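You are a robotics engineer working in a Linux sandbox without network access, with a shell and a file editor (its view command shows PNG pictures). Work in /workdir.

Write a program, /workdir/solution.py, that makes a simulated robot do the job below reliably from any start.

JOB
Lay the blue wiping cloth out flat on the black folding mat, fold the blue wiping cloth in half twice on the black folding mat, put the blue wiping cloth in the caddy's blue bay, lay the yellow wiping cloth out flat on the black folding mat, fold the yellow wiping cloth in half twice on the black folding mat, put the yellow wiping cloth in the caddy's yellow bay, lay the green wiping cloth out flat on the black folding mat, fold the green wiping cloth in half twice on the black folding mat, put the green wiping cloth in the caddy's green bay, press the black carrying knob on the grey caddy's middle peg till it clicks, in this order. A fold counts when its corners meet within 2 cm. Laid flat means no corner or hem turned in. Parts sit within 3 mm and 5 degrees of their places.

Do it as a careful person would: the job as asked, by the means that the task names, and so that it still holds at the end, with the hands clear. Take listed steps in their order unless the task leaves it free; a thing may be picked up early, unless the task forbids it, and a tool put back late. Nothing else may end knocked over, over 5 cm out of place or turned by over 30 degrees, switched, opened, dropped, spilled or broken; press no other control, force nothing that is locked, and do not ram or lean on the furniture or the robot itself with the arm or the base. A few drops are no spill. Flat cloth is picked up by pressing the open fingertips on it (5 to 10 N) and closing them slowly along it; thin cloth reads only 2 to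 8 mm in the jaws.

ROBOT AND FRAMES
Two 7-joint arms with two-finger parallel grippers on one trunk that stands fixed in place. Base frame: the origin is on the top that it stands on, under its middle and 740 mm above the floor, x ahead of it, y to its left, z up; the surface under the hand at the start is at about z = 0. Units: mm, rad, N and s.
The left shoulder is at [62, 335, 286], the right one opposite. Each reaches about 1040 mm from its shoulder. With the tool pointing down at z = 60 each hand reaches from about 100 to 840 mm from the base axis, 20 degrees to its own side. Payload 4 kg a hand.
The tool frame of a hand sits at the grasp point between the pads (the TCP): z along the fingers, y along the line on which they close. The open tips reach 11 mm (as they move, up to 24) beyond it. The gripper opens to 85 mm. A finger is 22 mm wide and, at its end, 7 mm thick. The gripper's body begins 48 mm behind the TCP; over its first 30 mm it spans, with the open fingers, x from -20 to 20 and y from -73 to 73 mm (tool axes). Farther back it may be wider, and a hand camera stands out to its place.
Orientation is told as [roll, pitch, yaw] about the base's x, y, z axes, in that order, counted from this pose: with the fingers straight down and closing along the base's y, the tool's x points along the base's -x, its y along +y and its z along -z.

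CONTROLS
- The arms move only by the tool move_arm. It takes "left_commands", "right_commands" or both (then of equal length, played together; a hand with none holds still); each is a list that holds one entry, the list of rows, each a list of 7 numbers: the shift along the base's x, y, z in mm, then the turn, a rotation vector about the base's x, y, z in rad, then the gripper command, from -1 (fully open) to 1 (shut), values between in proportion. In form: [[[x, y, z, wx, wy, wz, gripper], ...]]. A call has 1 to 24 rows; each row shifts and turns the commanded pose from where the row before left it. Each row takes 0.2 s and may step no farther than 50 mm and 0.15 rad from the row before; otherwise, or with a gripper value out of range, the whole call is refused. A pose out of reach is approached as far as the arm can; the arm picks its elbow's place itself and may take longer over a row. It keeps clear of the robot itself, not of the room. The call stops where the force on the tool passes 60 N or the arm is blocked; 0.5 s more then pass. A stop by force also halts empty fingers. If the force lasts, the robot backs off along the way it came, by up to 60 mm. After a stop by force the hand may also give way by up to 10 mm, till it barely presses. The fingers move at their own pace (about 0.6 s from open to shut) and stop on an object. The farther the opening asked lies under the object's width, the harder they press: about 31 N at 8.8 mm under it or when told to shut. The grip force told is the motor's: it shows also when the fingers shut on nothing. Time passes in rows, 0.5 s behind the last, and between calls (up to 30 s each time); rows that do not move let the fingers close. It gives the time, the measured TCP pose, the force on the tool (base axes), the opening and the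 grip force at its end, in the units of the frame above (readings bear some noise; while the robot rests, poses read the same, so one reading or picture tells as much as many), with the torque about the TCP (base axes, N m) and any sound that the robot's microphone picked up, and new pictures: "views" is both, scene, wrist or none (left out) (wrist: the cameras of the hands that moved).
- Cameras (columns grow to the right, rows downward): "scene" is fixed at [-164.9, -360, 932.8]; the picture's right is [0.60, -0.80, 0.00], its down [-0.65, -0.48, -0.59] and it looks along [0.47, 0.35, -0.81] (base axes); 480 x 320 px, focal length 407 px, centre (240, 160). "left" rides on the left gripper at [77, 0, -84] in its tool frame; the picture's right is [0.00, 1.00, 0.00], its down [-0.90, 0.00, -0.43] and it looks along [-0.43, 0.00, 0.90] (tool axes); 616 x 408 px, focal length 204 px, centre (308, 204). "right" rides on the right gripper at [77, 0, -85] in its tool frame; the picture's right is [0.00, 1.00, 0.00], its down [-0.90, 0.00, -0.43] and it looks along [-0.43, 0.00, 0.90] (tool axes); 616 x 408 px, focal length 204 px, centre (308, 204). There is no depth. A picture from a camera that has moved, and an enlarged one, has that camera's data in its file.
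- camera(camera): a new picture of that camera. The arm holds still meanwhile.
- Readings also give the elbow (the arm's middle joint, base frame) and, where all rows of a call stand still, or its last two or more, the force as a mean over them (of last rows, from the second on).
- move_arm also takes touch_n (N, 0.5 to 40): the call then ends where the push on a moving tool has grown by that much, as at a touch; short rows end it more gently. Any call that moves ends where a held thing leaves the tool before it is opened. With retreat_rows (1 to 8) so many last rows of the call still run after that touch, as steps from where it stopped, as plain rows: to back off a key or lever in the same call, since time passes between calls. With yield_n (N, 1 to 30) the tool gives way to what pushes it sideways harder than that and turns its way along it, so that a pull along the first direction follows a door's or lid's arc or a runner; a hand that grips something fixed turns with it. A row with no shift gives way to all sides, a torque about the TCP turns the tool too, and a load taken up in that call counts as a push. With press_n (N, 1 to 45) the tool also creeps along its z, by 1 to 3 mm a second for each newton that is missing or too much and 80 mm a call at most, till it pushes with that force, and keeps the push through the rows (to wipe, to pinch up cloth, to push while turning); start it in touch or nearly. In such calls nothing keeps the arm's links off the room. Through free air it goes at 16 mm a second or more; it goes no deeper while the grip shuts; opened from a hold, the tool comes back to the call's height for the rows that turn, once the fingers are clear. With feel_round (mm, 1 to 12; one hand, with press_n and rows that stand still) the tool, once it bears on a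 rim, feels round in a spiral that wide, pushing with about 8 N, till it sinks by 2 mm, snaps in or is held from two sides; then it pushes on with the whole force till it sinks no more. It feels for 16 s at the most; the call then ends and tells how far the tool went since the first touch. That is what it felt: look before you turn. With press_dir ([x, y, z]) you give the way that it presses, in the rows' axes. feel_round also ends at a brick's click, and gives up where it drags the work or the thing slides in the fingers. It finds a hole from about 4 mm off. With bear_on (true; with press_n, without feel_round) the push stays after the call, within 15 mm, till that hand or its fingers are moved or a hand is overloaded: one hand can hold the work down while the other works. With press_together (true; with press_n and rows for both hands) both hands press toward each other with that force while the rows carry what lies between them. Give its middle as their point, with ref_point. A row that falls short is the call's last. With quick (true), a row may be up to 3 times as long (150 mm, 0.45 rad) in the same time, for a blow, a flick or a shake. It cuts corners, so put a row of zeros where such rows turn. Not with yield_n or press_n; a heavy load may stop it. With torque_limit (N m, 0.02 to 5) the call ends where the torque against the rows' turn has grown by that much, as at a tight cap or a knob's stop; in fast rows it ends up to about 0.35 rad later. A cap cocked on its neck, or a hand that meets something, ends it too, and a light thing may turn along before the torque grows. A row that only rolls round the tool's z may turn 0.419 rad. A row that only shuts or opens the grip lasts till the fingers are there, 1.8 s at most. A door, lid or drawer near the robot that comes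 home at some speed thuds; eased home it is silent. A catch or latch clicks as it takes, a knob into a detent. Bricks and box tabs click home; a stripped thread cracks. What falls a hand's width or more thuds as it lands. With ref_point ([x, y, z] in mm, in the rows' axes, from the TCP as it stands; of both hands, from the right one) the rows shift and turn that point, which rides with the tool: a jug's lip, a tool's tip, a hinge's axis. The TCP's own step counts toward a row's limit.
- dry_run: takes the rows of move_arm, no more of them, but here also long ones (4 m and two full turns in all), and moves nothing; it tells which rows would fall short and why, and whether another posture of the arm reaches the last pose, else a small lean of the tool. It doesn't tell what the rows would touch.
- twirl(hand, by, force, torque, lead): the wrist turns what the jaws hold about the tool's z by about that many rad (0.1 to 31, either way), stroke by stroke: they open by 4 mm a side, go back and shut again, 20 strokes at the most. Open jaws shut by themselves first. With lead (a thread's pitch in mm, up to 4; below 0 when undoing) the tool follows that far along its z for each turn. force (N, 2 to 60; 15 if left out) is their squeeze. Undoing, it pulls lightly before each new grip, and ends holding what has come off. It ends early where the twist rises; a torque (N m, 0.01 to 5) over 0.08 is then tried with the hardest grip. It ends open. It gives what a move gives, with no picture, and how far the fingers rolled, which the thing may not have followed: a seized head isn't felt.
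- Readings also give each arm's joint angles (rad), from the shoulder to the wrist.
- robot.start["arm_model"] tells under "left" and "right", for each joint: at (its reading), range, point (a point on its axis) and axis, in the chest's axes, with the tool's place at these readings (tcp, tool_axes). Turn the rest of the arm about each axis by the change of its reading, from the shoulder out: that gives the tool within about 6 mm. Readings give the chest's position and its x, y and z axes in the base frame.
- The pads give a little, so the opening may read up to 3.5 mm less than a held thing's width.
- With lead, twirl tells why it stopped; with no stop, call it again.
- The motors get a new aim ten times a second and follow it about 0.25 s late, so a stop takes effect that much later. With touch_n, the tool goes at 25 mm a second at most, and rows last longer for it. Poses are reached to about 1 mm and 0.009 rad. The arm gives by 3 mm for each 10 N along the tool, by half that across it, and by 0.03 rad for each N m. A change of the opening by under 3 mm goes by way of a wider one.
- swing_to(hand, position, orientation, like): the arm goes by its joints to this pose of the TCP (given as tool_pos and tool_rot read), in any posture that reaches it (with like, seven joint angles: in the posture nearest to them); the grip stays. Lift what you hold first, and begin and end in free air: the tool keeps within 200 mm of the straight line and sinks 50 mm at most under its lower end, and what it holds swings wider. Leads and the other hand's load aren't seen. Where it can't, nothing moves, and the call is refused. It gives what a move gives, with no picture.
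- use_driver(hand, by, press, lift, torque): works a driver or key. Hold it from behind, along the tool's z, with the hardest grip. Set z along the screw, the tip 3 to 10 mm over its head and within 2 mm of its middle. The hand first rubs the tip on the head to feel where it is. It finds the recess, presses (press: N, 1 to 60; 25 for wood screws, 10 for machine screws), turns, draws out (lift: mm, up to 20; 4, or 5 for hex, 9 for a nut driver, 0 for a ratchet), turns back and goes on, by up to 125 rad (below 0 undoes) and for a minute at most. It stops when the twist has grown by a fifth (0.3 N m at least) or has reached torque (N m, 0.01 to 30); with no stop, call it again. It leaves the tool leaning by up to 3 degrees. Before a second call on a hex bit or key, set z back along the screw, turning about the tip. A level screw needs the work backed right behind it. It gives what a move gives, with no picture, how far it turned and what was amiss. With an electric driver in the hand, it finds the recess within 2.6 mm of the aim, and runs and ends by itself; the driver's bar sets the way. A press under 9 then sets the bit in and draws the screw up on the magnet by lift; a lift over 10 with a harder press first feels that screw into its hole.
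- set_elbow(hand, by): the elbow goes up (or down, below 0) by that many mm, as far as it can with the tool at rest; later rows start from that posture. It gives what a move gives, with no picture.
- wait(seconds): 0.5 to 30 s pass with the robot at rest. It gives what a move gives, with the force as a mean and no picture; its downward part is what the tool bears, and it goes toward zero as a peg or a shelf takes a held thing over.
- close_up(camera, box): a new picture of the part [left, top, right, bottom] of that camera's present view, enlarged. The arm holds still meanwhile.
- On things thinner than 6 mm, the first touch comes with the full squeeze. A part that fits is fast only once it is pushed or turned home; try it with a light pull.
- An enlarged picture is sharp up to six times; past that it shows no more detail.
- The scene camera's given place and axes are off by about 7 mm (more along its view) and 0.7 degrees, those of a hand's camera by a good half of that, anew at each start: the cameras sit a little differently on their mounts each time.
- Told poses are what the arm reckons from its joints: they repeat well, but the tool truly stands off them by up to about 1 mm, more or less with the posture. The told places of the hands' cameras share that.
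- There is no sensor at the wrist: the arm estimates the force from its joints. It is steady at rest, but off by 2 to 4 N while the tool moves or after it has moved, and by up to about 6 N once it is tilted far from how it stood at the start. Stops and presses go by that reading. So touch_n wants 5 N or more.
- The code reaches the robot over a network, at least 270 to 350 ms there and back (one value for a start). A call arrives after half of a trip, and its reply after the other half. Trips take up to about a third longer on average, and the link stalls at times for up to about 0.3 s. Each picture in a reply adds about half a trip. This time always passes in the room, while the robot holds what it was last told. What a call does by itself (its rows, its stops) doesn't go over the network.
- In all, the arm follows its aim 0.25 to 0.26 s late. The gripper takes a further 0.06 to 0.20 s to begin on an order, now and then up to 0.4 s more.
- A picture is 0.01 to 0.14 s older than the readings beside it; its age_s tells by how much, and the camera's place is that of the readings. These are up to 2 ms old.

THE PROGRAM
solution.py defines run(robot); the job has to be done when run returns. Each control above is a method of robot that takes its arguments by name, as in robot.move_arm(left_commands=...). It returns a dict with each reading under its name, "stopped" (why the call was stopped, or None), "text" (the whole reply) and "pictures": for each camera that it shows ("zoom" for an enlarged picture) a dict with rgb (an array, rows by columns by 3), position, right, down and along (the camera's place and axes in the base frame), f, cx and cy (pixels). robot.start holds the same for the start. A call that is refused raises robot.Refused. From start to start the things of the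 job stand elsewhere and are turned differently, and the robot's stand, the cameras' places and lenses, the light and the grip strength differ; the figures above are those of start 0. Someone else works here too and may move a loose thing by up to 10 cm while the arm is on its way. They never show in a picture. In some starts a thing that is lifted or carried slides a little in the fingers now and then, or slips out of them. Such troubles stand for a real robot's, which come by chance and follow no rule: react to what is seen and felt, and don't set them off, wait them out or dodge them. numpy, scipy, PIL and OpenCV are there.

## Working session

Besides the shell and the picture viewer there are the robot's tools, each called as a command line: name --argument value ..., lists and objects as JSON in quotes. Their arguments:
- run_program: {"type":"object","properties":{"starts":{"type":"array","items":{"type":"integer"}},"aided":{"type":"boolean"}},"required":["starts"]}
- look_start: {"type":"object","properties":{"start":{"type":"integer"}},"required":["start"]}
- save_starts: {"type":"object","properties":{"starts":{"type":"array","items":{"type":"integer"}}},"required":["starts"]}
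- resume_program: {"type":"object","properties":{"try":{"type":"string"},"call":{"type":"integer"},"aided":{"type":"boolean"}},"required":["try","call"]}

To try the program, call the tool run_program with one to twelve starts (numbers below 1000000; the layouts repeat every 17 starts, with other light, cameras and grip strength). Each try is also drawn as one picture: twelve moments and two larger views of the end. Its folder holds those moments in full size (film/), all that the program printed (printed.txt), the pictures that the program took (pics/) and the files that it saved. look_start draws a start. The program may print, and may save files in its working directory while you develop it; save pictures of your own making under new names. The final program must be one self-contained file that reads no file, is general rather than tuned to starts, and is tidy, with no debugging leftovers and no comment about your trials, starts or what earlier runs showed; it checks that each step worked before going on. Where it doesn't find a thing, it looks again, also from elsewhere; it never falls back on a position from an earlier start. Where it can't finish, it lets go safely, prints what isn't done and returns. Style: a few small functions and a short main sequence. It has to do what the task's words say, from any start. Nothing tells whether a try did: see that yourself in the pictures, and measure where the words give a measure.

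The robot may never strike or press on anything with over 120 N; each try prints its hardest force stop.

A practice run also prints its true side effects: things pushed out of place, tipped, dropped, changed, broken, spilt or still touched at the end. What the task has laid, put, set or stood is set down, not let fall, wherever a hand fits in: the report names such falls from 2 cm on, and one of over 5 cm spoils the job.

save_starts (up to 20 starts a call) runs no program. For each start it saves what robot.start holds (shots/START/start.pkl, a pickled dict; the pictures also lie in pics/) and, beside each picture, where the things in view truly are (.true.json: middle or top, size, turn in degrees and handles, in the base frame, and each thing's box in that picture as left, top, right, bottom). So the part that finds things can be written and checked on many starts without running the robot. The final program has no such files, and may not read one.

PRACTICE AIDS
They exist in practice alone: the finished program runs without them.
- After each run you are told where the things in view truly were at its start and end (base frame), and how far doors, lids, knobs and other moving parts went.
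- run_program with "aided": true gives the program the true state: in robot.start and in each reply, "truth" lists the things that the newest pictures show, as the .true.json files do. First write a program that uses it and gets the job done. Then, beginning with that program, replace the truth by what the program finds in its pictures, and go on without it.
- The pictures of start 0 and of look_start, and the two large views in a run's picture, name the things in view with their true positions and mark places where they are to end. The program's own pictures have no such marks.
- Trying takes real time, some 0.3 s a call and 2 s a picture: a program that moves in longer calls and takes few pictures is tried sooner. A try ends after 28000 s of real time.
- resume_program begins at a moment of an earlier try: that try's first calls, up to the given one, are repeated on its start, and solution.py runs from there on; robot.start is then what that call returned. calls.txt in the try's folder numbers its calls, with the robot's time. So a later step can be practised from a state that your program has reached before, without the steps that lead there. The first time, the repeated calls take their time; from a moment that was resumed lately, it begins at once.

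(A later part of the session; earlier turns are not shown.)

View /workdir/v/a.png

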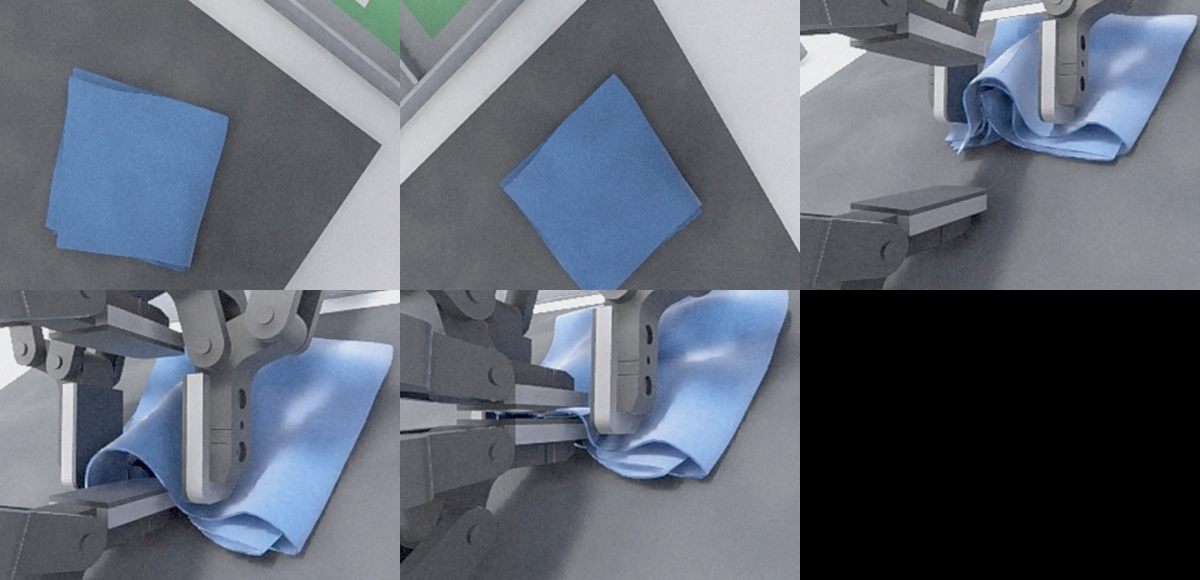

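```bash
cd /workdir; ls; wc -l src/*.py; cat src/e_fold.py; cat dev/vars.py
```

```text
__pycache__
dev
pics
runs
shots
solution.py
src
src_bak_0050
src_bak_0205
src_bak_0345
src_bak_0505
src_bak_0550
start0
v
  208 src/a_hands.py
  225 src/b_see.py
  146 src/c_look.py
  347 src/d_cloth.py
  225 src/e_fold.py
   93 src/f_knob.py
 1244 total


# ---------------------------------------------------------------- folding and stowing

def see_folded(bench, colour, folds, place=None):
    """The cloth after one fold or two, if it has the shape that even folds give."""
    tag(colour + '_fold')  #D
    cloth = bench.see_cloth(colour, place, 160 if place is None else 110)
    box, size = cloth.box, (SIDE / 2, SIDE + 4 if folds == 1 else SIDE / 2)
    dbg('FOLDED', box.size, box.filled, box.angle, box.centre, cloth.spread * 100); tr('folded'); tag('')  #D
    if abs(box.size - 5 - size).max() > 9 or box.filled < 0.96 - 0.02 * folds or (folds > 1 and cloth.stagger() > 15):
        raise Failed(f"a fold of the {colour} cloth is uneven")
    return cloth


def see_corner(hands, colour, guess, outward):
    """The cloth's corner near a guess, as the right hand sees it from where it is."""
    tag('corner')  #D
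    plan = Plan(hands.picture("right", np.r_[guess, 4], 45), guess, 45)
    tag('')  #D
    for ring in plan.outlines(plan.coloured(colour), 200):
        dbg('CORNER', ring[(ring @ outward).argmax()], guess); tr('corner')  #D
        return ring[(ring @ outward).argmax()]
    raise Failed(f"a corner of the {colour} cloth is not where it was")


def fold_once(hands, corners):
    """Lifts the cloth by both ends of a middle line, so that its halves hang together, and lays it down."""
    left, right = corners[:2].mean(0), corners[2:].mean(0)
    along = unit(left - right)
    dbg('ACT fold 2')  #D
    hover(hands, {"left": (left - 22 * along, bearing(-along)), "right": (right + 22 * along, bearing(-along))}, 44)
    pinch(hands, HANDS)
    carry(hands, {hand: [hands.to(hand, hands.place(hand) + 2 * SIGN[hand] * along, z) for z in (20, 126)]
                  for hand in HANDS}, 15)
    ahead = (FOLD_LINE - corners[:, 0].mean()) * X
    drape(hands, {hand: hands.place(hand) + ahead for hand in HANDS}, -across(along),
          [(215, 120), (155, 101), (110, 87), (63, 65), (23, 36), (0, 10)])
    let_go(hands, HANDS)


def jaw(hands, hand, place, z, lean, gap, yaw=None):
    """The pose of a leaning hand that has the tip of its lower finger there."""
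    pose = hands.to(hand, place, z, yaw, lean, gap)
    tips = attitude(pose).apply([[0, side * gap / 2, shortening(gap)] for side in (1, -1)])
    pose[:3] -= tips[tips[:, 2].argmin()]
    return pose


def nip(hands, cloth, course):
    """Scoops up the cloth's far, folded edge by its right end with one finger and shuts the other on it.

    The course lists how far in the lower fingertip is, its height, the gap and the lean."""
    side, along = cloth.box.axes
    edge = cloth.nearest(cloth.farthest(side - along) + 22 * along + 10 * side)
    hover(hands, {"left": (edge, closing_yaw("left", edge, side))}, course[0][2], -course[0][3] * side)
    hands.move({"left": [jaw(hands, "left", edge - inside * side, z, -lean * side, gap)
                         for inside, z, gap, lean in course + course[-1:]]}, least=3)
    dbg('GRIP', hands.opening("left")); tr('grip')  #D
    if not hands.holding(["left"]):
        let_go(hands, ["left"], 16)
        raise Missed("the fingers did not get the fold")


def pat(hands, hand, places, z):
    """Presses the cloth down at these places with the shut fingers."""
    hands.move({hand: [hands.to(hand, place, z + up, lean=0, gap=0) for place in places for up in (50, 14, 0, 0, 50)]},
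               least=2)


def clamp(hands, cloth, colour, place, facing):
    """Takes all layers of the cloth's right edge in the right hand, while the left raises it by its far end.

    The lower finger goes in under it, and slides along till it is that far from the near end."""
    side, along = cloth.box.axes
    nipped, corner, lean = hands.place("left"), cloth.farthest(-side - along) + 8 * side, 0.75 * along
    carry(hands, {"left": [hands.to("left", nipped - 12 * side + 10 * along, 70, lean=-0.6 * side - 0.25 * along)]}, 15)
    hands.travel("right", corner + 45 * facing * side - 30 * along, 70, bearing(facing * side), 60, lean)
    corner, yaw = see_corner(hands, colour, corner, -side - along), hands.aim["right"][3]
    entry, place = (corner + offset * side + 22 * along for offset in (place + 32, place))
    hands.move({"right": [jaw(hands, "right", entry - 40 * along, 11, lean, 60, yaw + 0.35)]}, step=20)
    hands.move({"right": [jaw(hands, "right", entry, 11, lean, 60), jaw(hands, "right", place, 11, lean, 60, yaw)]},
               step=8)
    hands.move({"right": [jaw(hands, "right", place, 11, lean, gap) for gap in (45, 30, 15, 0, 0)],
                "left": [hands.to("left", nipped + (8 - 0.3 * z) * side + 8 * along, z) for z in (55, 42, 30, 20, 15)]},
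               least=2)
    let_go(hands, ["left"], 30)
    hands.move({"left": [hands.to("left", nipped + 80 * side + 80 * along, 160, lean=0)]})
    dbg('CLAMP', hands.opening("right"), hands.place("right")); tr('clamp')  #D
    if not hands.holding(["right"]):
        raise Missed("the fingers did not get round the layers")


def slide(hands, centre, angle):
    """Presses on the twice folded cloth, and slides and turns it to where both hands get at it."""
    turn = PACK_ANGLE - angle
    hover(hands, {"right": (centre, -2.1 - turn / 2)}, 70)
    hands.move({"right": [hands.to("right", z=z - shortening(70)) for z in (28, 8)]}, step=35, least=2)
    hands.move({"right": [hands.to("right"), hands.to("right", PACK_PLACE, yaw=hands.aim["right"][3] + turn)]},
               step=8, least=4, press_n=6)
    hands.move({"right": [hands.to("right", z=110)]})


def fold_again(hands, bench, colour, misses):
    """Takes the strip's right end over onto its left end, corner on corner."""
    strip = see_folded(bench, colour, 1)
    (side, along), low, deep = strip.box.axes, max(3.3 - misses, 1.5), 5 * min(misses, 2)
    nip(hands, strip, [(-12, 25, 30, 0.3), (-12, low, 30, 0.3), (3 + deep, low, 30, 0.3), (3 + deep, low, 30, 0.3),
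                       (9 + deep, 10, 26, 0.3), (12 + deep, 11, 22, 0.3), (14 + deep, 10, 0, 0.3)])
    clamp(hands, strip, colour, 24, 1)
    hands.travel("left", np.array([560.0, 280.0]), 200, QUARTER)
    carry(hands, {"right": [hands.to("right", hands.place("right") + ahead * along, z, lean=lean * along) for ahead, z, lean
                            in ((20, 55, 0.75), (72, 85, 0.5), (122, 80, 0.2), (168, 58, -0.2))]}, 15)
    above, corner = hands.to("right", gap=20), see_corner(hands, colour, strip.farthest(along - side), along - side)
    end = corner + 33 * side - 18 * along
    carry(hands, {"right": [hands.to("right", end - back * along, z, lean=lean * along)
                            for back, z, lean in ((30, 55, -0.2), (0, 14, -0.5))]}, 15)
    dbg('END', end); tr('end')  #D
    hands.move({"right": [hands.to("right", end + ahead * along, z, gap=20)
                          for ahead, z in ((0, 14), (25, 25), (40, 90))] + [above]}, least=3)
    overshoot = see_corner(hands, colour, corner, along - side) - corner
    dbg('OVER', overshoot); tr('end')  #D
    if max(overshoot @ along, -overshoot @ side) > 14:
        raise Failed(f"the second fold of the {colour} cloth went too far")
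    pat(hands, "right", [end + 12 * along + aside * side for aside in (0, -22)], 7)
    slide(hands, corner + 62 * (side - along), strip.box.angle - QUARTER)


def stow(hands, bench, colour, misses):
    """Takes the folded cloth by all its layers and draws it over a wall into its bay, which keeps them taut."""
    label = clear_bay(hands, bench, colour)
    pack = see_folded(bench, colour, 2, PACK_PLACE)
    if length(pack.box.centre - PACK_PLACE) > 18 or abs(pack.box.angle - PACK_ANGLE) > 0.18:
        slide(hands, pack.box.centre, (pack.box.angle + 0.3) % QUARTER - 0.3)
        pack = see_folded(bench, colour, 2, PACK_PLACE)
    along, (sideways, way) = pack.box.axes[1], label.axes
    dbg('ACT stow')  #D
    hands.travel("right", np.array([420.0, -400.0]), 170, PACK_ANGLE - np.pi)
    nip(hands, pack, pack_nip())
    clamp(hands, pack, colour, 32, -1)
    hands.travel("left", np.array([470.0, 280.0]), 400, QUARTER)
    carry(hands, {"right": [hands.to("right", hands.place("right") + ahead * along, z, lean=lean * along)
                            for ahead, z, lean in ((25, 60, 0.75), (60, 120, 0.6), (80, 190, 0.45))]}, 15)

    def over_bay(course, gap):
        return {"right": [hands.to("right", label.centre - 17 * sideways + ahead * way, z, label.angle - np.pi,
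                                   lean * way, gap) for ahead, z, lean in course]}

    carry(hands, over_bay([(50, 190, 0.45), (48, 130, 0.45)], 0), 20)
    tr('up')  #D
    carry(hands, over_bay([(42, 100, 0.5), (18, 84, 0.6), (-10, 58, 0.65), (-30, 32, 0.6), (-39, 12, 0.45)], 0), 12)
    hands.move(over_bay([(-39, 13, 0.45), (-50, 22, 0.2), (-56, 45, 0), (-56, 110, 0)], 20), least=3)
    tr('laid')  #D
    pat(hands, "right", [label.centre - 50 * way + aside * sideways for aside in (-22, -46)], 9)
    park(hands, "right")
    check_stowed(hands, colour, label)


def check_stowed(hands, colour, label):
    """The folded cloth must cover the label, lettering and all, and stand out little beyond it."""
    tag(colour + '_bay')  #D
    plan = Plan(look(hands, "left", label.centre, 130, height=240, turned=1), label.centre, 130, z=10)
    mask = plan.coloured(colour)
    rings, covered = plan.outlines(mask, 5000), mask[label.holds(plan.points, -8)].mean()
    tr('bay'); tag('')  #D
    if rings: dbg('STOWED', Box(rings[0]).size, Box(rings[0]).filled, Box(rings[0]).centre - label.centre, covered, Cloth(plan, rings[0]).roughness(label.centre, 90))  #D
    if not (rings and covered > 0.97 and label.holds(rings[0], 22).all() and Box(rings[0]).size.max() < 142
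            and Cloth(plan, rings[0]).stagger() < 18):
        raise Failed(f"the {colour} cloth does not lie folded in its bay")


def take_from_caddy(hands, bench, colour, chance):
    """Brings a cloth that lies badly in or on the caddy back to the mat."""
    park(hands, "right")
    for _ in range(5):
        tag(colour + '_back')  #D
        plan = Plan(look(hands, "left", bench.caddy, 200, turned=1), bench.caddy, 170, z=10)
        tag('')  #D
        mask, local = plan.coloured(colour), (plan.points - bench.caddy) @ bench.axes.T
        off_label = abs(local - bench.bays[colour]).max(2)
        strays = mask & (off_label > 68)
        if strays.sum() < 900 and mask[off_label < 52].mean() < 0.93:
            return
        room = np.minimum(cv2.distanceTransform(np.uint8(mask), cv2.DIST_L2, 3), 22) ** 4 * (1 + 4 * strays)
        room = np.float64(room * (abs(abs(local) - 82) < (48, 60)).all(2)).ravel() + 1e-9
        place = chance.choice(plan.points.reshape(-1, 2), p=room / room.sum())
        try:
            hover(hands, {"left": (place, QUARTER)}, 44)
            hands.move({"left": [hands.to("left", z=5)]}, step=5, touch_n=6)
            pinch(hands, ["left"], hands.aim["left"][2])
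            carry(hands, {"left": [hands.to("left", z=290), hands.to("left", bench.work - 100 * X, 290)]}, 30)
            drape(hands, {"left": bench.work + 60 * X}, X, [(213, 188), (76, 115), (0, 20)])
        except Failed:
            pass
        set_down(hands)


def fold_and_stow(hands, bench, colour, corners):
    """Folds the flat cloth and stows it; a step that misses is done again as long as the cloth lies evenly."""
    fold_once(hands, corners)
    for step in (fold_again, stow):
        for misses in range(6):
            try:
                step(hands, bench, colour, misses)
                break
            except Missed as trouble:
                dbg('FAILED', trouble)  #D
                set_down(hands)
        else:
            raise Failed(f"the fingers kept missing the {colour} cloth")


def put_away(hands, bench, colour, chance):
    """Lays one cloth flat, folds it and stows it, beginning anew if a step goes wrong."""
    for _ in range(V['tries']):
        try:
            corners = lay_flat(hands, bench, colour, chance)
            vary_fold()  #D
            return fold_and_stow(hands, bench, colour, corners)
        except (Failed, hands.robot.Refused) as trouble:
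            dbg('FAILED', trouble)  #D
            reason = trouble
            set_down(hands)
            take_from_caddy(hands, bench, colour, chance)
    raise Failed(reason)

V = dict(colours=['blue', 'yellow', 'green'], rounds=20, tries=1, tmax=1000)
def _pick(*a): return a[_RNG.integers(len(a))]
def vary_lay():
    if _ST['t'] > V['tmax']: raise TimeoutError
    V['endz'] = 10; V['shake'] = 1; V['low'] = 60
def vary_fold():
    V['end']=20; V['pull']=_pick(1.5,3); V['nipz']=_pick(10,13); V['place']=_pick(56,42)
def pack_nip():
    k=V['nip']=_pick('A','B','C','D'); dbg('NIP',k)
    low,gap,lean=dict(A=(2,56,.3),B=(2.2,72,.19),C=(1,72,.19),D=(2,84,.14))[k]
    return [(-14,25,gap,lean),(-14,low,gap,lean),(7,low,gap,lean),(7,low,gap,lean),(13,11,44,.65),(17,11,28,1),(28,11,28,1),(28,11,0,1)]
```

```bash
cd /workdir; cat dev/e97.py; cat dev/h.py; cat dev/zs.py; cat dev/build.sh
```

```text
PACK_PLACE,PACK_ANGLE=np.array([365.,-60]),0.
def arch(hands,pack,colour,close=45,lean0=.9,v0=14,reopen=0,pics=False):
    side,along=pack.box.axes; corner=pack.box.centre-62*(side+along); lean=lean0*along; out=[]
    hands.travel("right", corner+54*side-140*along, 150, pack.box.angle-np.pi, 44)
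    hands.travel("left", corner+54*side+v0*along, 90, pack.box.angle-QUARTER, 80)
    def left(gap,z):
        pose=hands.to("left",corner+54*side+v0*along,z,lean=-.7*along,gap=gap); pose[:3]=behind(pose,-shortening(gap)); return pose
    hands.move({"left": [left(80,z) for z in (60, 35, 14)]}, step=35, least=2)
    hands.move({"left": [left(g,14) for g in [80,80,80,80,*np.linspace(80,close,6),close,close]]},press_n=6,bear_on=True,press_dir=[0,0,-1])
    place=corner+54*side+22*along
    hands.move({"right":[jaw(hands,"right",place-45*along,z,lean,44) for z in (50,9)]},step=30)
    if pics: snap(hands)
    out+=['arch',sp(),int(true('blue')['top_z'])]
    hands.move({"right":[jaw(hands,"right",place,9,lean,44)]},step=8)
    if pics: snap(hands)
    hands.move({"right":[jaw(hands,"right",place,10,lean,g) for g in (30,15,0,0)]},least=2)
    if pics: snap(hands)
    hands.move({"left":[hands.to("left",hands.place("left")+a*along,z) for a,z in ((35,50),(100,160))]})
    return out+['c',hands.opening('right'),sp()]
def lay(hands,centre,axes,angle,off):
    sideways,way=axes; along=Y; out=[]
    carry(hands, {"right": [hands.to("right", hands.place("right") + ahead * along, z, lean=lean * along)
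                            for ahead, z, lean in ((25, 60, 0.75), (60, 120, 0.6), (80, 190, 0.45))]}, 15)
    def over_bay(course, gap):
        return {"right": [hands.to("right", centre - off * sideways + ahead * way, z, angle - np.pi, lean * way, gap) for ahead, z, lean in course]}
    carry(hands, over_bay([(50, 190, 0.45), (48, 130, 0.45)], 0), 20); out+=['up',sp()]
    carry(hands, over_bay([(42, 100, 0.5), (18, 84, 0.6), (-10, 58, 0.65), (-30, 32, 0.6), (-39, 12, 0.45)], 0), 12)
    hands.move(over_bay([(-39, 13, 0.45), (-50, 22, 0.2), (-56, 45, 0), (-56, 110, 0)], 20), least=3); out+=['go',sp()]
    pat(hands, "right", [centre - 50 * way + aside * sideways for aside in (-22, -46)], 9)
    return out+['pat',sp(),np.array(true('blue')['centre'][:2])-centre,int(true('blue')['top_z'])]
def ready(hands,bench):
    for _ in range(3):
        tag('p'); pack=bench.see_cloth('blue',PACK_PLACE,130); tag('')
        if length(pack.box.centre-PACK_PLACE)<18 and abs(pack.box.angle)<.15: break
        slide(hands,pack.box.centre,pack.box.angle)
    return pack
def _run(robot):
    hands,bench=fake(robot,310,[7.1,-2.3,0],[1,2],[0,-2.4,-6.3])
    for kw in [dict(pics=True)]:
        pack=ready(hands,bench); out=['RES',sp()]+arch(hands,pack,'blue',**kw)
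        hands.travel("left", np.array([470.0, 280.0]), 300, 3.5)
        try: out+=lay(hands,PACK_PLACE,np.eye(2),0,22)
        except Missed: set_down(hands)
        dbg(*out)
    ready(hands,bench)
def fake(robot,mx,right,near,left):
    hands=Hands(robot); b=Bench.__new__(Bench); b.hands=hands; b.knob=None; b.stowed=[]
    b.mat=Box(np.array([mx,-95.])+np.array([[166,150],[-166,150],[-166,-150],[166,-150.]])); b.work=b.mat.centre + np.clip([360, -85] - b.mat.centre, -12, [25, 10])
    b.caddy=np.array([mx,248.]); b.axes=np.eye(2); b.bays=dict(blue=np.array([-82.5,-82.5]),yellow=np.array([-82.5,82.5]),green=np.array([82.5,-82.5]))
    hands.camera_error['right'][0]=right; hands.camera_error['right'][1]=[-near[1],near[0],0]; hands.camera_error['left'][0]=left
    for h in HANDS: hands.aim[h][6]=hands.opening(h); hands.aim[h][3]=wrist_yaw(h,hands.place(h),hands.aim[h][3])
    return hands,b
def cs(): return np.array(true(_ST['name'])['own_corners'],float)
def sp(): return int(np.linalg.norm(cs()[:,None]-cs(),axis=2).max())
def scene(hands,point,half=40):
    r=np.array(point,float)-(-164.9,-360,932.8); A=np.array([[.6,-.8,0],[-.65,-.48,-.59],[.47,.35,-.81]])@r; u=(240,160)+407*A[:2]/A[2]
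    tag('s'); hands.robot.close_up(camera='scene',box=[int(v) for v in np.r_[u-(half,half*2/3),u+(half,half*2/3)]]); tag('')
def snap(hands,hand='right',r=70):
    tag('z'); hands.picture(hand,hands.measured(hand)[:3],r); tag('')
import cv2,numpy as np,glob,sys
ims=[]
for f in sorted(glob.glob(f'runs/{sys.argv[1]}*/c*_[zp].jpg')):
    im=cv2.imread(f); h,w=im.shape[:2]
    if f[-5]=='z': im=im[:int(h*.78),int(w*.2):int(w*.58)]; im=cv2.rotate(im,cv2.ROTATE_90_CLOCKWISE)
    else: im=im[int(h*.2):int(h*.8),int(w*.22):int(w*.78)]
    ims.append(cv2.resize(np.uint8(255*(im/255.)**.6),(400,290),interpolation=cv2.INTER_CUBIC))
ims+=[ims[0]*0]*(-len(ims)%3); cv2.imwrite('v/a.png',np.vstack([np.hstack(ims[i:i+3]) for i in range(0,len(ims),3)]))
#!/bin/bash
cd /workdir; cat src/[a-z]_*.py dev/vars.py $1 dev/proxy.py > solution.py; python3 -m py_compile solution.py && date
python3 /workdir/dev/lint.py
```

```bash
cd /workdir; cat src/a_hands.py
```

```text
"""Lays out, folds and stows three wiping cloths, then presses the carrying knob onto the caddy."""
import contextlib
import itertools
import re

import cv2
import numpy as np
from scipy.ndimage import gaussian_filter1d
from scipy.signal import find_peaks
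from scipy.spatial.transform import Rotation

HANDS = ("left", "right")
SIGN = {"left": 1, "right": -1}
SHOULDER = {hand: np.array([62.0, 335.0 * SIGN[hand], 286.0]) for hand in HANDS}
TIP = 24.0  # from the grasp point to the shut fingertips
WRIST = 334.0  # from the fingertips to the wrist joint
NEAREST = 256.0  # how near the wrist can come to its shoulder
UPPER_ARM, FOREARM = 465.0, 350.0  # the left upper arm may not lean back
WRIST_LIMIT = 625.0, 298.0  # a wrist farther ahead or farther left brings the arm to a wall of the room
CAMERA = np.array([-77.0, 0.0, 109.0])  # a hand's camera from its fingertips, at yaw 0
CAMERA_AXES = np.array([[0, 1, 0], [0.903, 0, 0.43], [0.43, 0, -0.903]])
SIDE = 245.0  # of a cloth
FOLD_LINE = 395.0  # how far ahead a fold must lie for both hands to lean over it
PACK_PLACE, PACK_ANGLE = np.array([315.0, -70.0]), 0.5  # where both hands can lean over a twice folded cloth
WALL = 38.0  # height of the caddy's walls
HUES = {"blue": (195, 240), "yellow": (40, 70), "green": (105, 165)}
X, Y = np.eye(2)
QUARTER = np.pi / 2


class Failed(Exception):
    """A step could not be done."""


class Missed(Failed):
    """The fingers did not get or keep their hold."""


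class Stuck(Exception):
    """The arms keep meeting a force, so that it is not safe to go on."""


def length(vector):
    return np.linalg.norm(vector, axis=-1)


def unit(vector):
    return vector / max(length(vector), 1e-9)


def cross(a, b):
    return a[..., 0] * b[..., 1] - a[..., 1] * b[..., 0]


def across(vector):
    return np.array([-vector[1], vector[0]])


def bearing(vector):
    return np.arctan2(vector[1], vector[0])


def heading(angle):
    return np.array([np.cos(angle), np.sin(angle)])


# ---------------------------------------------------------------- moving
# A pose is [x, y, z of the fingertips, yaw, lean along x, lean along y, gap between the fingers].

def attitude(pose):
    return Rotation.from_rotvec([pose[5], -pose[4], 0]) * Rotation.from_euler("z", pose[3])


def behind(pose, distance):
    """The point on the tool's axis that far behind the fingertips."""
    return pose[:3] + attitude(pose).apply([0, 0, distance])


def shortening(gap):
    """How much shorter the open fingers are than the shut ones."""
    return 13.5 * (gap / 85) ** 2.7


def within_reach(hand, pose):
    """The pose, leaning as far as it must to keep the arm off the room's walls and the wrist off the shoulder."""
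    def cramped():
        wrist = behind(pose, WRIST) - SHOULDER[hand]
        return length(wrist) < NEAREST or (hand == "left" and length(wrist - (0, 0, UPPER_ARM)) < FOREARM)

    pose = pose.copy()
    while (behind(pose, WRIST)[:2] > WRIST_LIMIT).any():
        pose[4:6] += 0.005 * (behind(pose, WRIST)[:2] > WRIST_LIMIT)
    while cramped():
        pose[4:6] += 0.005 * unit((SHOULDER[hand] - behind(pose, WRIST))[:2])
    return pose


def wrist_turn(hand, place, yaw):
    """How far the wrist is from the start of its one full turn."""
    return SIGN[hand] * (yaw - bearing(place - SHOULDER[hand][:2])) % (2 * np.pi)


def wrist_yaw(hand, place, yaw):
    """The same yaw, counted within the wrist's one full turn."""
    return bearing(place - SHOULDER[hand][:2]) + SIGN[hand] * wrist_turn(hand, place, yaw)


class Hands:
    """Moves the hands through poses and takes pictures with their cameras."""

    def __init__(self, robot):
        self.robot, self.reading, self.clicked, self.stops = robot, robot.start, False, 0
        self.aim = {hand: np.array([0, 0, 0, 0, 0, 0, 85.0]) for hand in HANDS}
        self.aim = {hand: self.measured(hand) for hand in HANDS}
        self.camera_error = {hand: np.zeros((2, 3)) for hand in HANDS}  # as it shows from afar, and more near by

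    def measured(self, hand):
        turn = Rotation.from_euler("xyz", self.reading[hand + "_tool_rot"])
        axis = turn.apply([0, 0, -1])
        lean = unit(axis[:2]) * np.arccos(min(1.0, -axis[2]))
        yaw = (Rotation.from_rotvec([-lean[1], lean[0], 0]) * turn).as_rotvec()[2]
        yaw += 2 * np.pi * np.round((self.aim[hand][3] - yaw) / (2 * np.pi))
        return np.r_[self.reading[hand + "_tool_pos"] + TIP * axis, yaw, lean, self.aim[hand][6]]

    def place(self, hand):
        return self.aim[hand][:2].copy()

    def opening(self, hand):
        return self.reading[hand + "_opening"]

    def holding(self, which):
        return all(self.opening(hand) > 0.35 and self.reading[hand + "_finger_force"] > 0.45 for hand in which)

    def to(self, hand, place=None, z=None, yaw=None, lean=None, gap=None):
        """The hand's pose with some of its parts replaced."""
        pose = self.aim[hand].copy()
        for part, value in ((slice(0, 2), place), (2, z), (3, yaw), (slice(4, 6), lean), (6, gap)):
            if value is not None:
                pose[part] = value
        return pose

    def move(self, paths, step=45.0, least=1, **options):
        """Takes each hand through its list of poses, in rows of at most step mm."""
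        fast = step > 50
        tracks = {hand: [self.measured(hand)] for hand in paths}
        for goals in zip(*paths.values()):
            legs = np.array([goal - tracks[hand][-1] for hand, goal in zip(paths, goals)])
            turn = (abs(legs[:, 3]) + length(legs[:, 4:6])).max() / (0.3 if fast else 0.11)
            count = int(np.ceil(max(least, turn, length(legs[:, :3]).max() / step)))
            for hand, goal in zip(paths, goals):
                tracks[hand] += list(np.linspace(tracks[hand][-1], goal, count + 1)[1:])
        rows = {}
        for hand, track in tracks.items():
            track = track[:1] + [within_reach(hand, pose) for pose in track[1:]]
            rows[hand + "_commands"] = [
                np.r_[behind(b, TIP) - behind(a, TIP), (attitude(b) * attitude(a).inv()).as_rotvec(),
                      np.clip(1 - b[6] / 42.5, -1, 1)].tolist() for a, b in zip(track, track[1:])]
        for first in range(0, len(track) - 1, 24):
            part = {name: [every[first:first + 24]] for name, every in rows.items()}
            self.reading = self.robot.move_arm(**part, **options, **({"quick": True} if fast else {}))
            self.clicked |= bool(re.search(r"heard:.*(snap|click)", self.reading["text"]))
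            if self.reading["stopped"]:
                break
        arrived = True
        for hand in paths:
            self.aim[hand] = paths[hand][-1].copy()
            reached = self.measured(hand)[:3]
            if "press_n" in options or self.reading["stopped"] or length(reached - self.aim[hand][:3]) > 12:
                self.aim[hand][:3], arrived = reached, False
        if self.reading["stopped"] and not options and "left the tool" not in self.reading["stopped"]:
            self.aim.update({hand: self.measured(hand) for hand in paths})
            self.stops += 1
            raise (Failed if self.stops < 4 else Stuck)(f"a move was stopped: {self.reading['stopped']}")
        return arrived

    def swing(self, hand, place, z, yaw):
        """Goes there by the joints, with the elbow up."""
        like = [-SIGN[hand] * bearing(place - SHOULDER[hand][:2]), 0.4, 0, 1.6, 0, 1.2,
                np.pi - wrist_turn(hand, place, yaw)]
        goal = self.to(hand, place, z, wrist_yaw(hand, place, yaw), lean=0)
        pose = within_reach(hand, goal)
        self.reading = self.robot.swing_to(hand=hand, position=behind(pose, TIP).tolist(),
                                           orientation=attitude(pose).as_euler("xyz").tolist(),
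                                           like=[float(angle) for angle in like])
        self.aim[hand] = goal

    def travel(self, hand, place, z, yaw, gap=None, lean=0):
        """Takes a hand there, by its joints if it has far to turn or its elbow has sunk."""
        yaw, joints = wrist_yaw(hand, place, yaw), self.reading[hand + "_joint angles"]
        roll = abs(np.pi - wrist_turn(hand, place, yaw) - joints[6])
        sunk = abs(joints[4]) > 0.45 or abs(joints[2]) > 1.2 or (hand == "left" and joints[2] < -0.4)
        if max(abs(yaw - self.aim[hand][3]), roll - 0.8) > 1.2 or sunk:
            self.swing(hand, place, max(z, 150), yaw)
        goal = self.to(hand, place, z, yaw, lean, gap)
        if not np.allclose(goal, self.aim[hand]):
            self.move({hand: [goal]}, step=80 if max(place[1], self.aim[hand][1]) < 330 else 30)

    def picture(self, hand, point, radius):
        """An enlarged picture of what lies within radius of a point."""
        pose = self.measured(hand)
        square = point + radius * np.array([[1, 1, 0], [1, -1, 0], [-1, 1, 0], [-1, -1, 0]])
        rays = (attitude(pose).inv().apply(square - pose[:3]) - CAMERA) @ CAMERA_AXES.T
        pixels = np.clip((308, 204) + 204 * rays[:, :2] / np.maximum(rays[:, 2:], 1), 0, (616, 408))
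        box = [int(edge) for edge in np.r_[pixels.min(0), pixels.max(0)]]
        picture = dict(self.robot.close_up(camera=hand, box=box)["pictures"]["zoom"])
        error = (1, np.interp(pose[2], (80, 306), (1, 0))) @ self.camera_error[hand]
        picture["position"] = picture["position"] - attitude(pose).apply(error)
        return picture
```

View /workdir/start0/pics/000_scene.png

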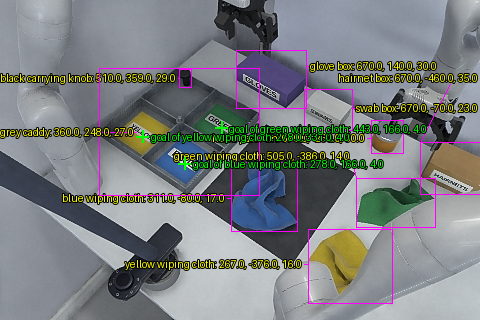

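```bash
cd /workdir; sed -n 1,112p src/d_cloth.py; grep -n "class Box" -A32 src/b_see.py; grep -n "def stagger" -A14 src/b_see.py
```

```text
# ---------------------------------------------------------------- handling cloth

def hover(hands, spots, gap, lean=np.zeros(2)):
    """Brings each hand over its spot (place, yaw); the left turns first and then comes in from its side."""
    for hand in HANDS:
        if hand not in spots or (hand == "left" and len(spots) == 2):
            park(hands, hand)
    for hand in sorted(spots, reverse=True):
        place, yaw = spots[hand]
        if hand == "left" and len(spots) == 2:
            hands.travel(hand, np.array([place[0], max(place[1], spots["right"][0][1] + 260)]), 150, yaw, gap, -lean)
            hands.move({hand: [hands.to(hand, place, 90)]})
        else:
            hands.travel(hand, place, 90, yaw, gap, lean)


def closing_yaw(hand, place, way):
    """The handier of the two yaws at which the fingers close along that way."""
    return min(bearing(across(way)), bearing(-across(way)), key=lambda yaw: abs(wrist_turn(hand, place, yaw) - 2.8))


def knead(hands, which, gaps, z=4.0, drift=np.zeros(2)):
    """Presses the fingertips on what lies under them and takes them slowly through these gaps."""
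    steps = [hands.aim[which[0]][6]] * 2
    for gap in gaps + 2 * gaps[-1:]:
        steps += [*np.linspace(steps[-1], gap, round(abs(gap - steps[-1]) / 7) + 1)[1:], gap]
    heights = z - np.maximum(shortening(np.array(steps)) - min(steps[0], 2), 0)
    hands.move({hand: [hands.to(hand, z=heights[0] + up) for up in (20, 0)] for hand in which}, step=35, least=2)
    hands.move({hand: [hands.to(hand, hands.place(hand) + gap * drift + row % 2 * 1.5 * heading(hands.aim[hand][3]),
                                heights[row], gap=gap) for row, gap in enumerate(steps)] for hand in which}, press_n=7)


def pinch(hands, which, z=4.0):
    knead(hands, which, [0], z)
    if any(5 < hands.opening(hand) < 10 for hand in which):
        dbg('THICK', [hands.opening(h) for h in which], [hands.reading[h + '_finger_force'] for h in which])  #D
        hands.move({hand: [hands.to(hand, hands.place(hand) + row % 2 * 1.5 * heading(hands.aim[hand][3]))
                           for row in range(10)] for hand in which}, press_n=5)
    dbg('PINCHED', [hands.opening(h) for h in which], [hands.reading[h + '_finger_force'] for h in which])  #D
    if not hands.holding(which):
        raise Missed("the fingers did not get the cloth")


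def carry(hands, paths, step):
    if not hands.move(paths, step=step) or not hands.holding(paths):
        dbg('LOST', [hands.opening(h) for h in paths], [hands.reading[h + '_finger_force'] for h in paths])  #D
        raise Missed("a hand lost its hold or was stopped on the way")


def drape(hands, ends, way, course):
    """Lowers what hangs from the hands while drawing it that way, through points (distance to the end, height)."""
    paths = {hand: [hands.to(hand, end - way * back, z) for back, z in course] for hand, end in ends.items()}
    carry(hands, {hand: path[:1] for hand, path in paths.items()}, 22)
    tr('up')  #D
    carry(hands, {hand: path[1:] for hand, path in paths.items()}, 20)


def let_go(hands, which, gap=44):
    """Opens the fingers and takes them up."""
    paths = {hand: [hands.to(hand, z=hands.aim[hand][2] + up, gap=gap) for up in (2, 30, 100)] for hand in which}
    if not hands.move(paths, least=3):
        hands.move({hand: path[1:] for hand, path in paths.items()}, least=3)


def set_down(hands):
    """After a step went wrong: lowers whatever is still held and lets go of it."""
    busy = [hand for hand in HANDS if hands.aim[hand][6] < 1]
    high = [hand for hand in busy if hands.aim[hand][2] > 25]
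    if any(hands.holding([hand]) for hand in high):
        hands.move({hand: [hands.to(hand, z=min(70, hands.aim[hand][2]))] for hand in high}, step=30)
        hands.move({hand: [hands.to(hand, z=20)] for hand in high}, step=5, touch_n=8)
    if busy:
        let_go(hands, busy)


# ---------------------------------------------------------------- laying out flat

def clearance(poses):
    """The room between two upright hands, each given as (x, y, yaw)."""
    discs = np.array([[0, 0, 55], [0, 52, 18], [0, -52, 18], [-82, 0, 22]])
    a, b = (pose[:2] + discs[:, :2] @ [heading(pose[2]), across(heading(pose[2]))] for pose in poses)
    return (length(a[:, None] - b) - discs[:, 2:] - discs[:, 2]).min()


def plan_lift(bench, grips, way):
    """For an edge in each hand: the cost and the courses that bring the hands side by side, ready to draw that way."""
    spots = {hand: grip[0] for hand, grip in grips.items()}
    chord, middle = spots["left"] - spots["right"], (spots["left"] + spots["right"]) / 2
    turn = np.arctan2(chord[0], chord[1])
    if abs(turn) > 1.85 or any(length(spots[hand] - SHOULDER[hand][:2]) > 700 for hand in HANDS):
        return None
    parts = np.linspace(0, 1, 5)
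    middles = np.linspace(middle, bench.work - 60 * way, 5)
    halves = heading(bearing(chord) + parts * turn).T * length(chord) / 2
    options = {hand: [] for hand in HANDS}
    for hand, skew, flip in itertools.product(HANDS, (0, 0.3, -0.3, 0.6, -0.6), (0, np.pi)):
        edge, places = bearing(grips[hand][1]), middles + SIGN[hand] * halves
        untwist = (bearing(across(way)) - edge - turn + np.pi) % (2 * np.pi) - np.pi
        yaws = wrist_yaw(hand, spots[hand], edge + skew + flip) + parts * (turn + np.clip(untwist, -1, 1))
        visited = np.r_[places, [places[-1] - 180 * way, places[-1] + 160 * way]] - SHOULDER[hand][:2]
        wrist = SIGN[hand] * (np.r_[yaws, yaws[-1], yaws[-1]] - bearing(visited.T))
        lean = within_reach(hand, np.r_[spots[hand], 0, 0, 0, 0, 0])[4:6]
        tilt = abs(cross(heading(yaws[0]), lean))
        if abs(wrist - np.pi).max() < np.pi - 0.3 and tilt < 0.12 and length(lean) < 0.4:
            options[hand].append((abs(skew) + 6 * tilt + 0.05 * abs(wrist[0] - 2.2), np.c_[places, yaws]))
    pairs = sorted(itertools.product(*options.values()), key=lambda pair: pair[0][0] + pair[1][0])
    for (cost_left, left), (cost_right, right) in pairs:
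        if min(map(clearance, zip(left, right))) > 14:
            return cost_left + cost_right + 0.3 * abs(turn), way, {"left": left, "right": right}
    return None
47:class Box:
48-    """The smallest rectangle round some points; its first axis is the one nearest to x."""
49-
50-    def __init__(self, points):
51-        angle = np.radians((cv2.minAreaRect(np.float32(points))[2] + 45) % 90 - 45)
52-        self.angle, self.axes = angle, np.array([heading(angle), across(heading(angle))])
53-        local = points @ self.axes.T
54-        self.centre, self.size = (local.min(0) + local.max(0)) / 2 @ self.axes, np.ptp(local, axis=0)
55-        self.filled = area(points) / self.size.prod()
56-
57-    def holds(self, points, margin=0.0):
58-        return (abs((points - self.centre) @ self.axes.T) < self.size / 2 + margin).all(-1)
59-
60-
61-def area(ring):
62-    return cv2.contourArea(np.float32(ring))
63-
64-
65-def find_mat(picture, centre):
66-    plan = Plan(picture, centre, z=2)
67-    dark = cv2.morphologyEx(np.uint8(plan.dark()), cv2.MORPH_OPEN, np.ones((9, 9), np.uint8))
68-    for ring in plan.outlines(dark, 25000):
69-        box = Box(cv2.convexHull(np.float32(ring))[:, 0])
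70-        if SIDE + 20 < box.size.min() and box.size.max() < 420 and box.filled > 0.9:
71-            return box
72-    return None
73-
74-
75-def find_label(plan, colour):
76-    """The coloured square on the floor of a bay."""
77-    for ring in plan.outlines(plan.coloured(colour), 5000):
78-        box = Box(cv2.convexHull(np.float32(ring))[:, 0])
79-        if 100 < box.size.min() and box.size.max() < 125 and box.filled > 0.9:
185:    def stagger(self):
186-        """How far the top layer ends short of the near right corner, as the shade on the layers under it shows."""
187-        steps = []
188-        for inward, along in (self.box.axes, self.box.axes[::-1]):
189-            end = (self.ring @ along).min()
190-            depth = self.creases[:, :2] @ inward - (self.ring[self.ring @ along < end + 30] @ inward).min()
191-            run = self.creases[:, :2] @ along - end - 15
192-            rise = np.clip(self.slopes @ inward, -0.03, 0.03) * (0 < run) * (run < 45) / 45
193-            edges = [max(rise @ np.maximum(1 - abs(depth - start - slant * run), 0)
194-                         for slant in np.linspace(-0.2, 0.2, 17)) for start in range(30)]
195-            steps.append(max(find_peaks(edges, height=0.009)[0], default=0))
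196-        dbg('STAGGER', steps)  #D
197-        return length(steps)
198-
199-    def shows_flap(self, corner):
```

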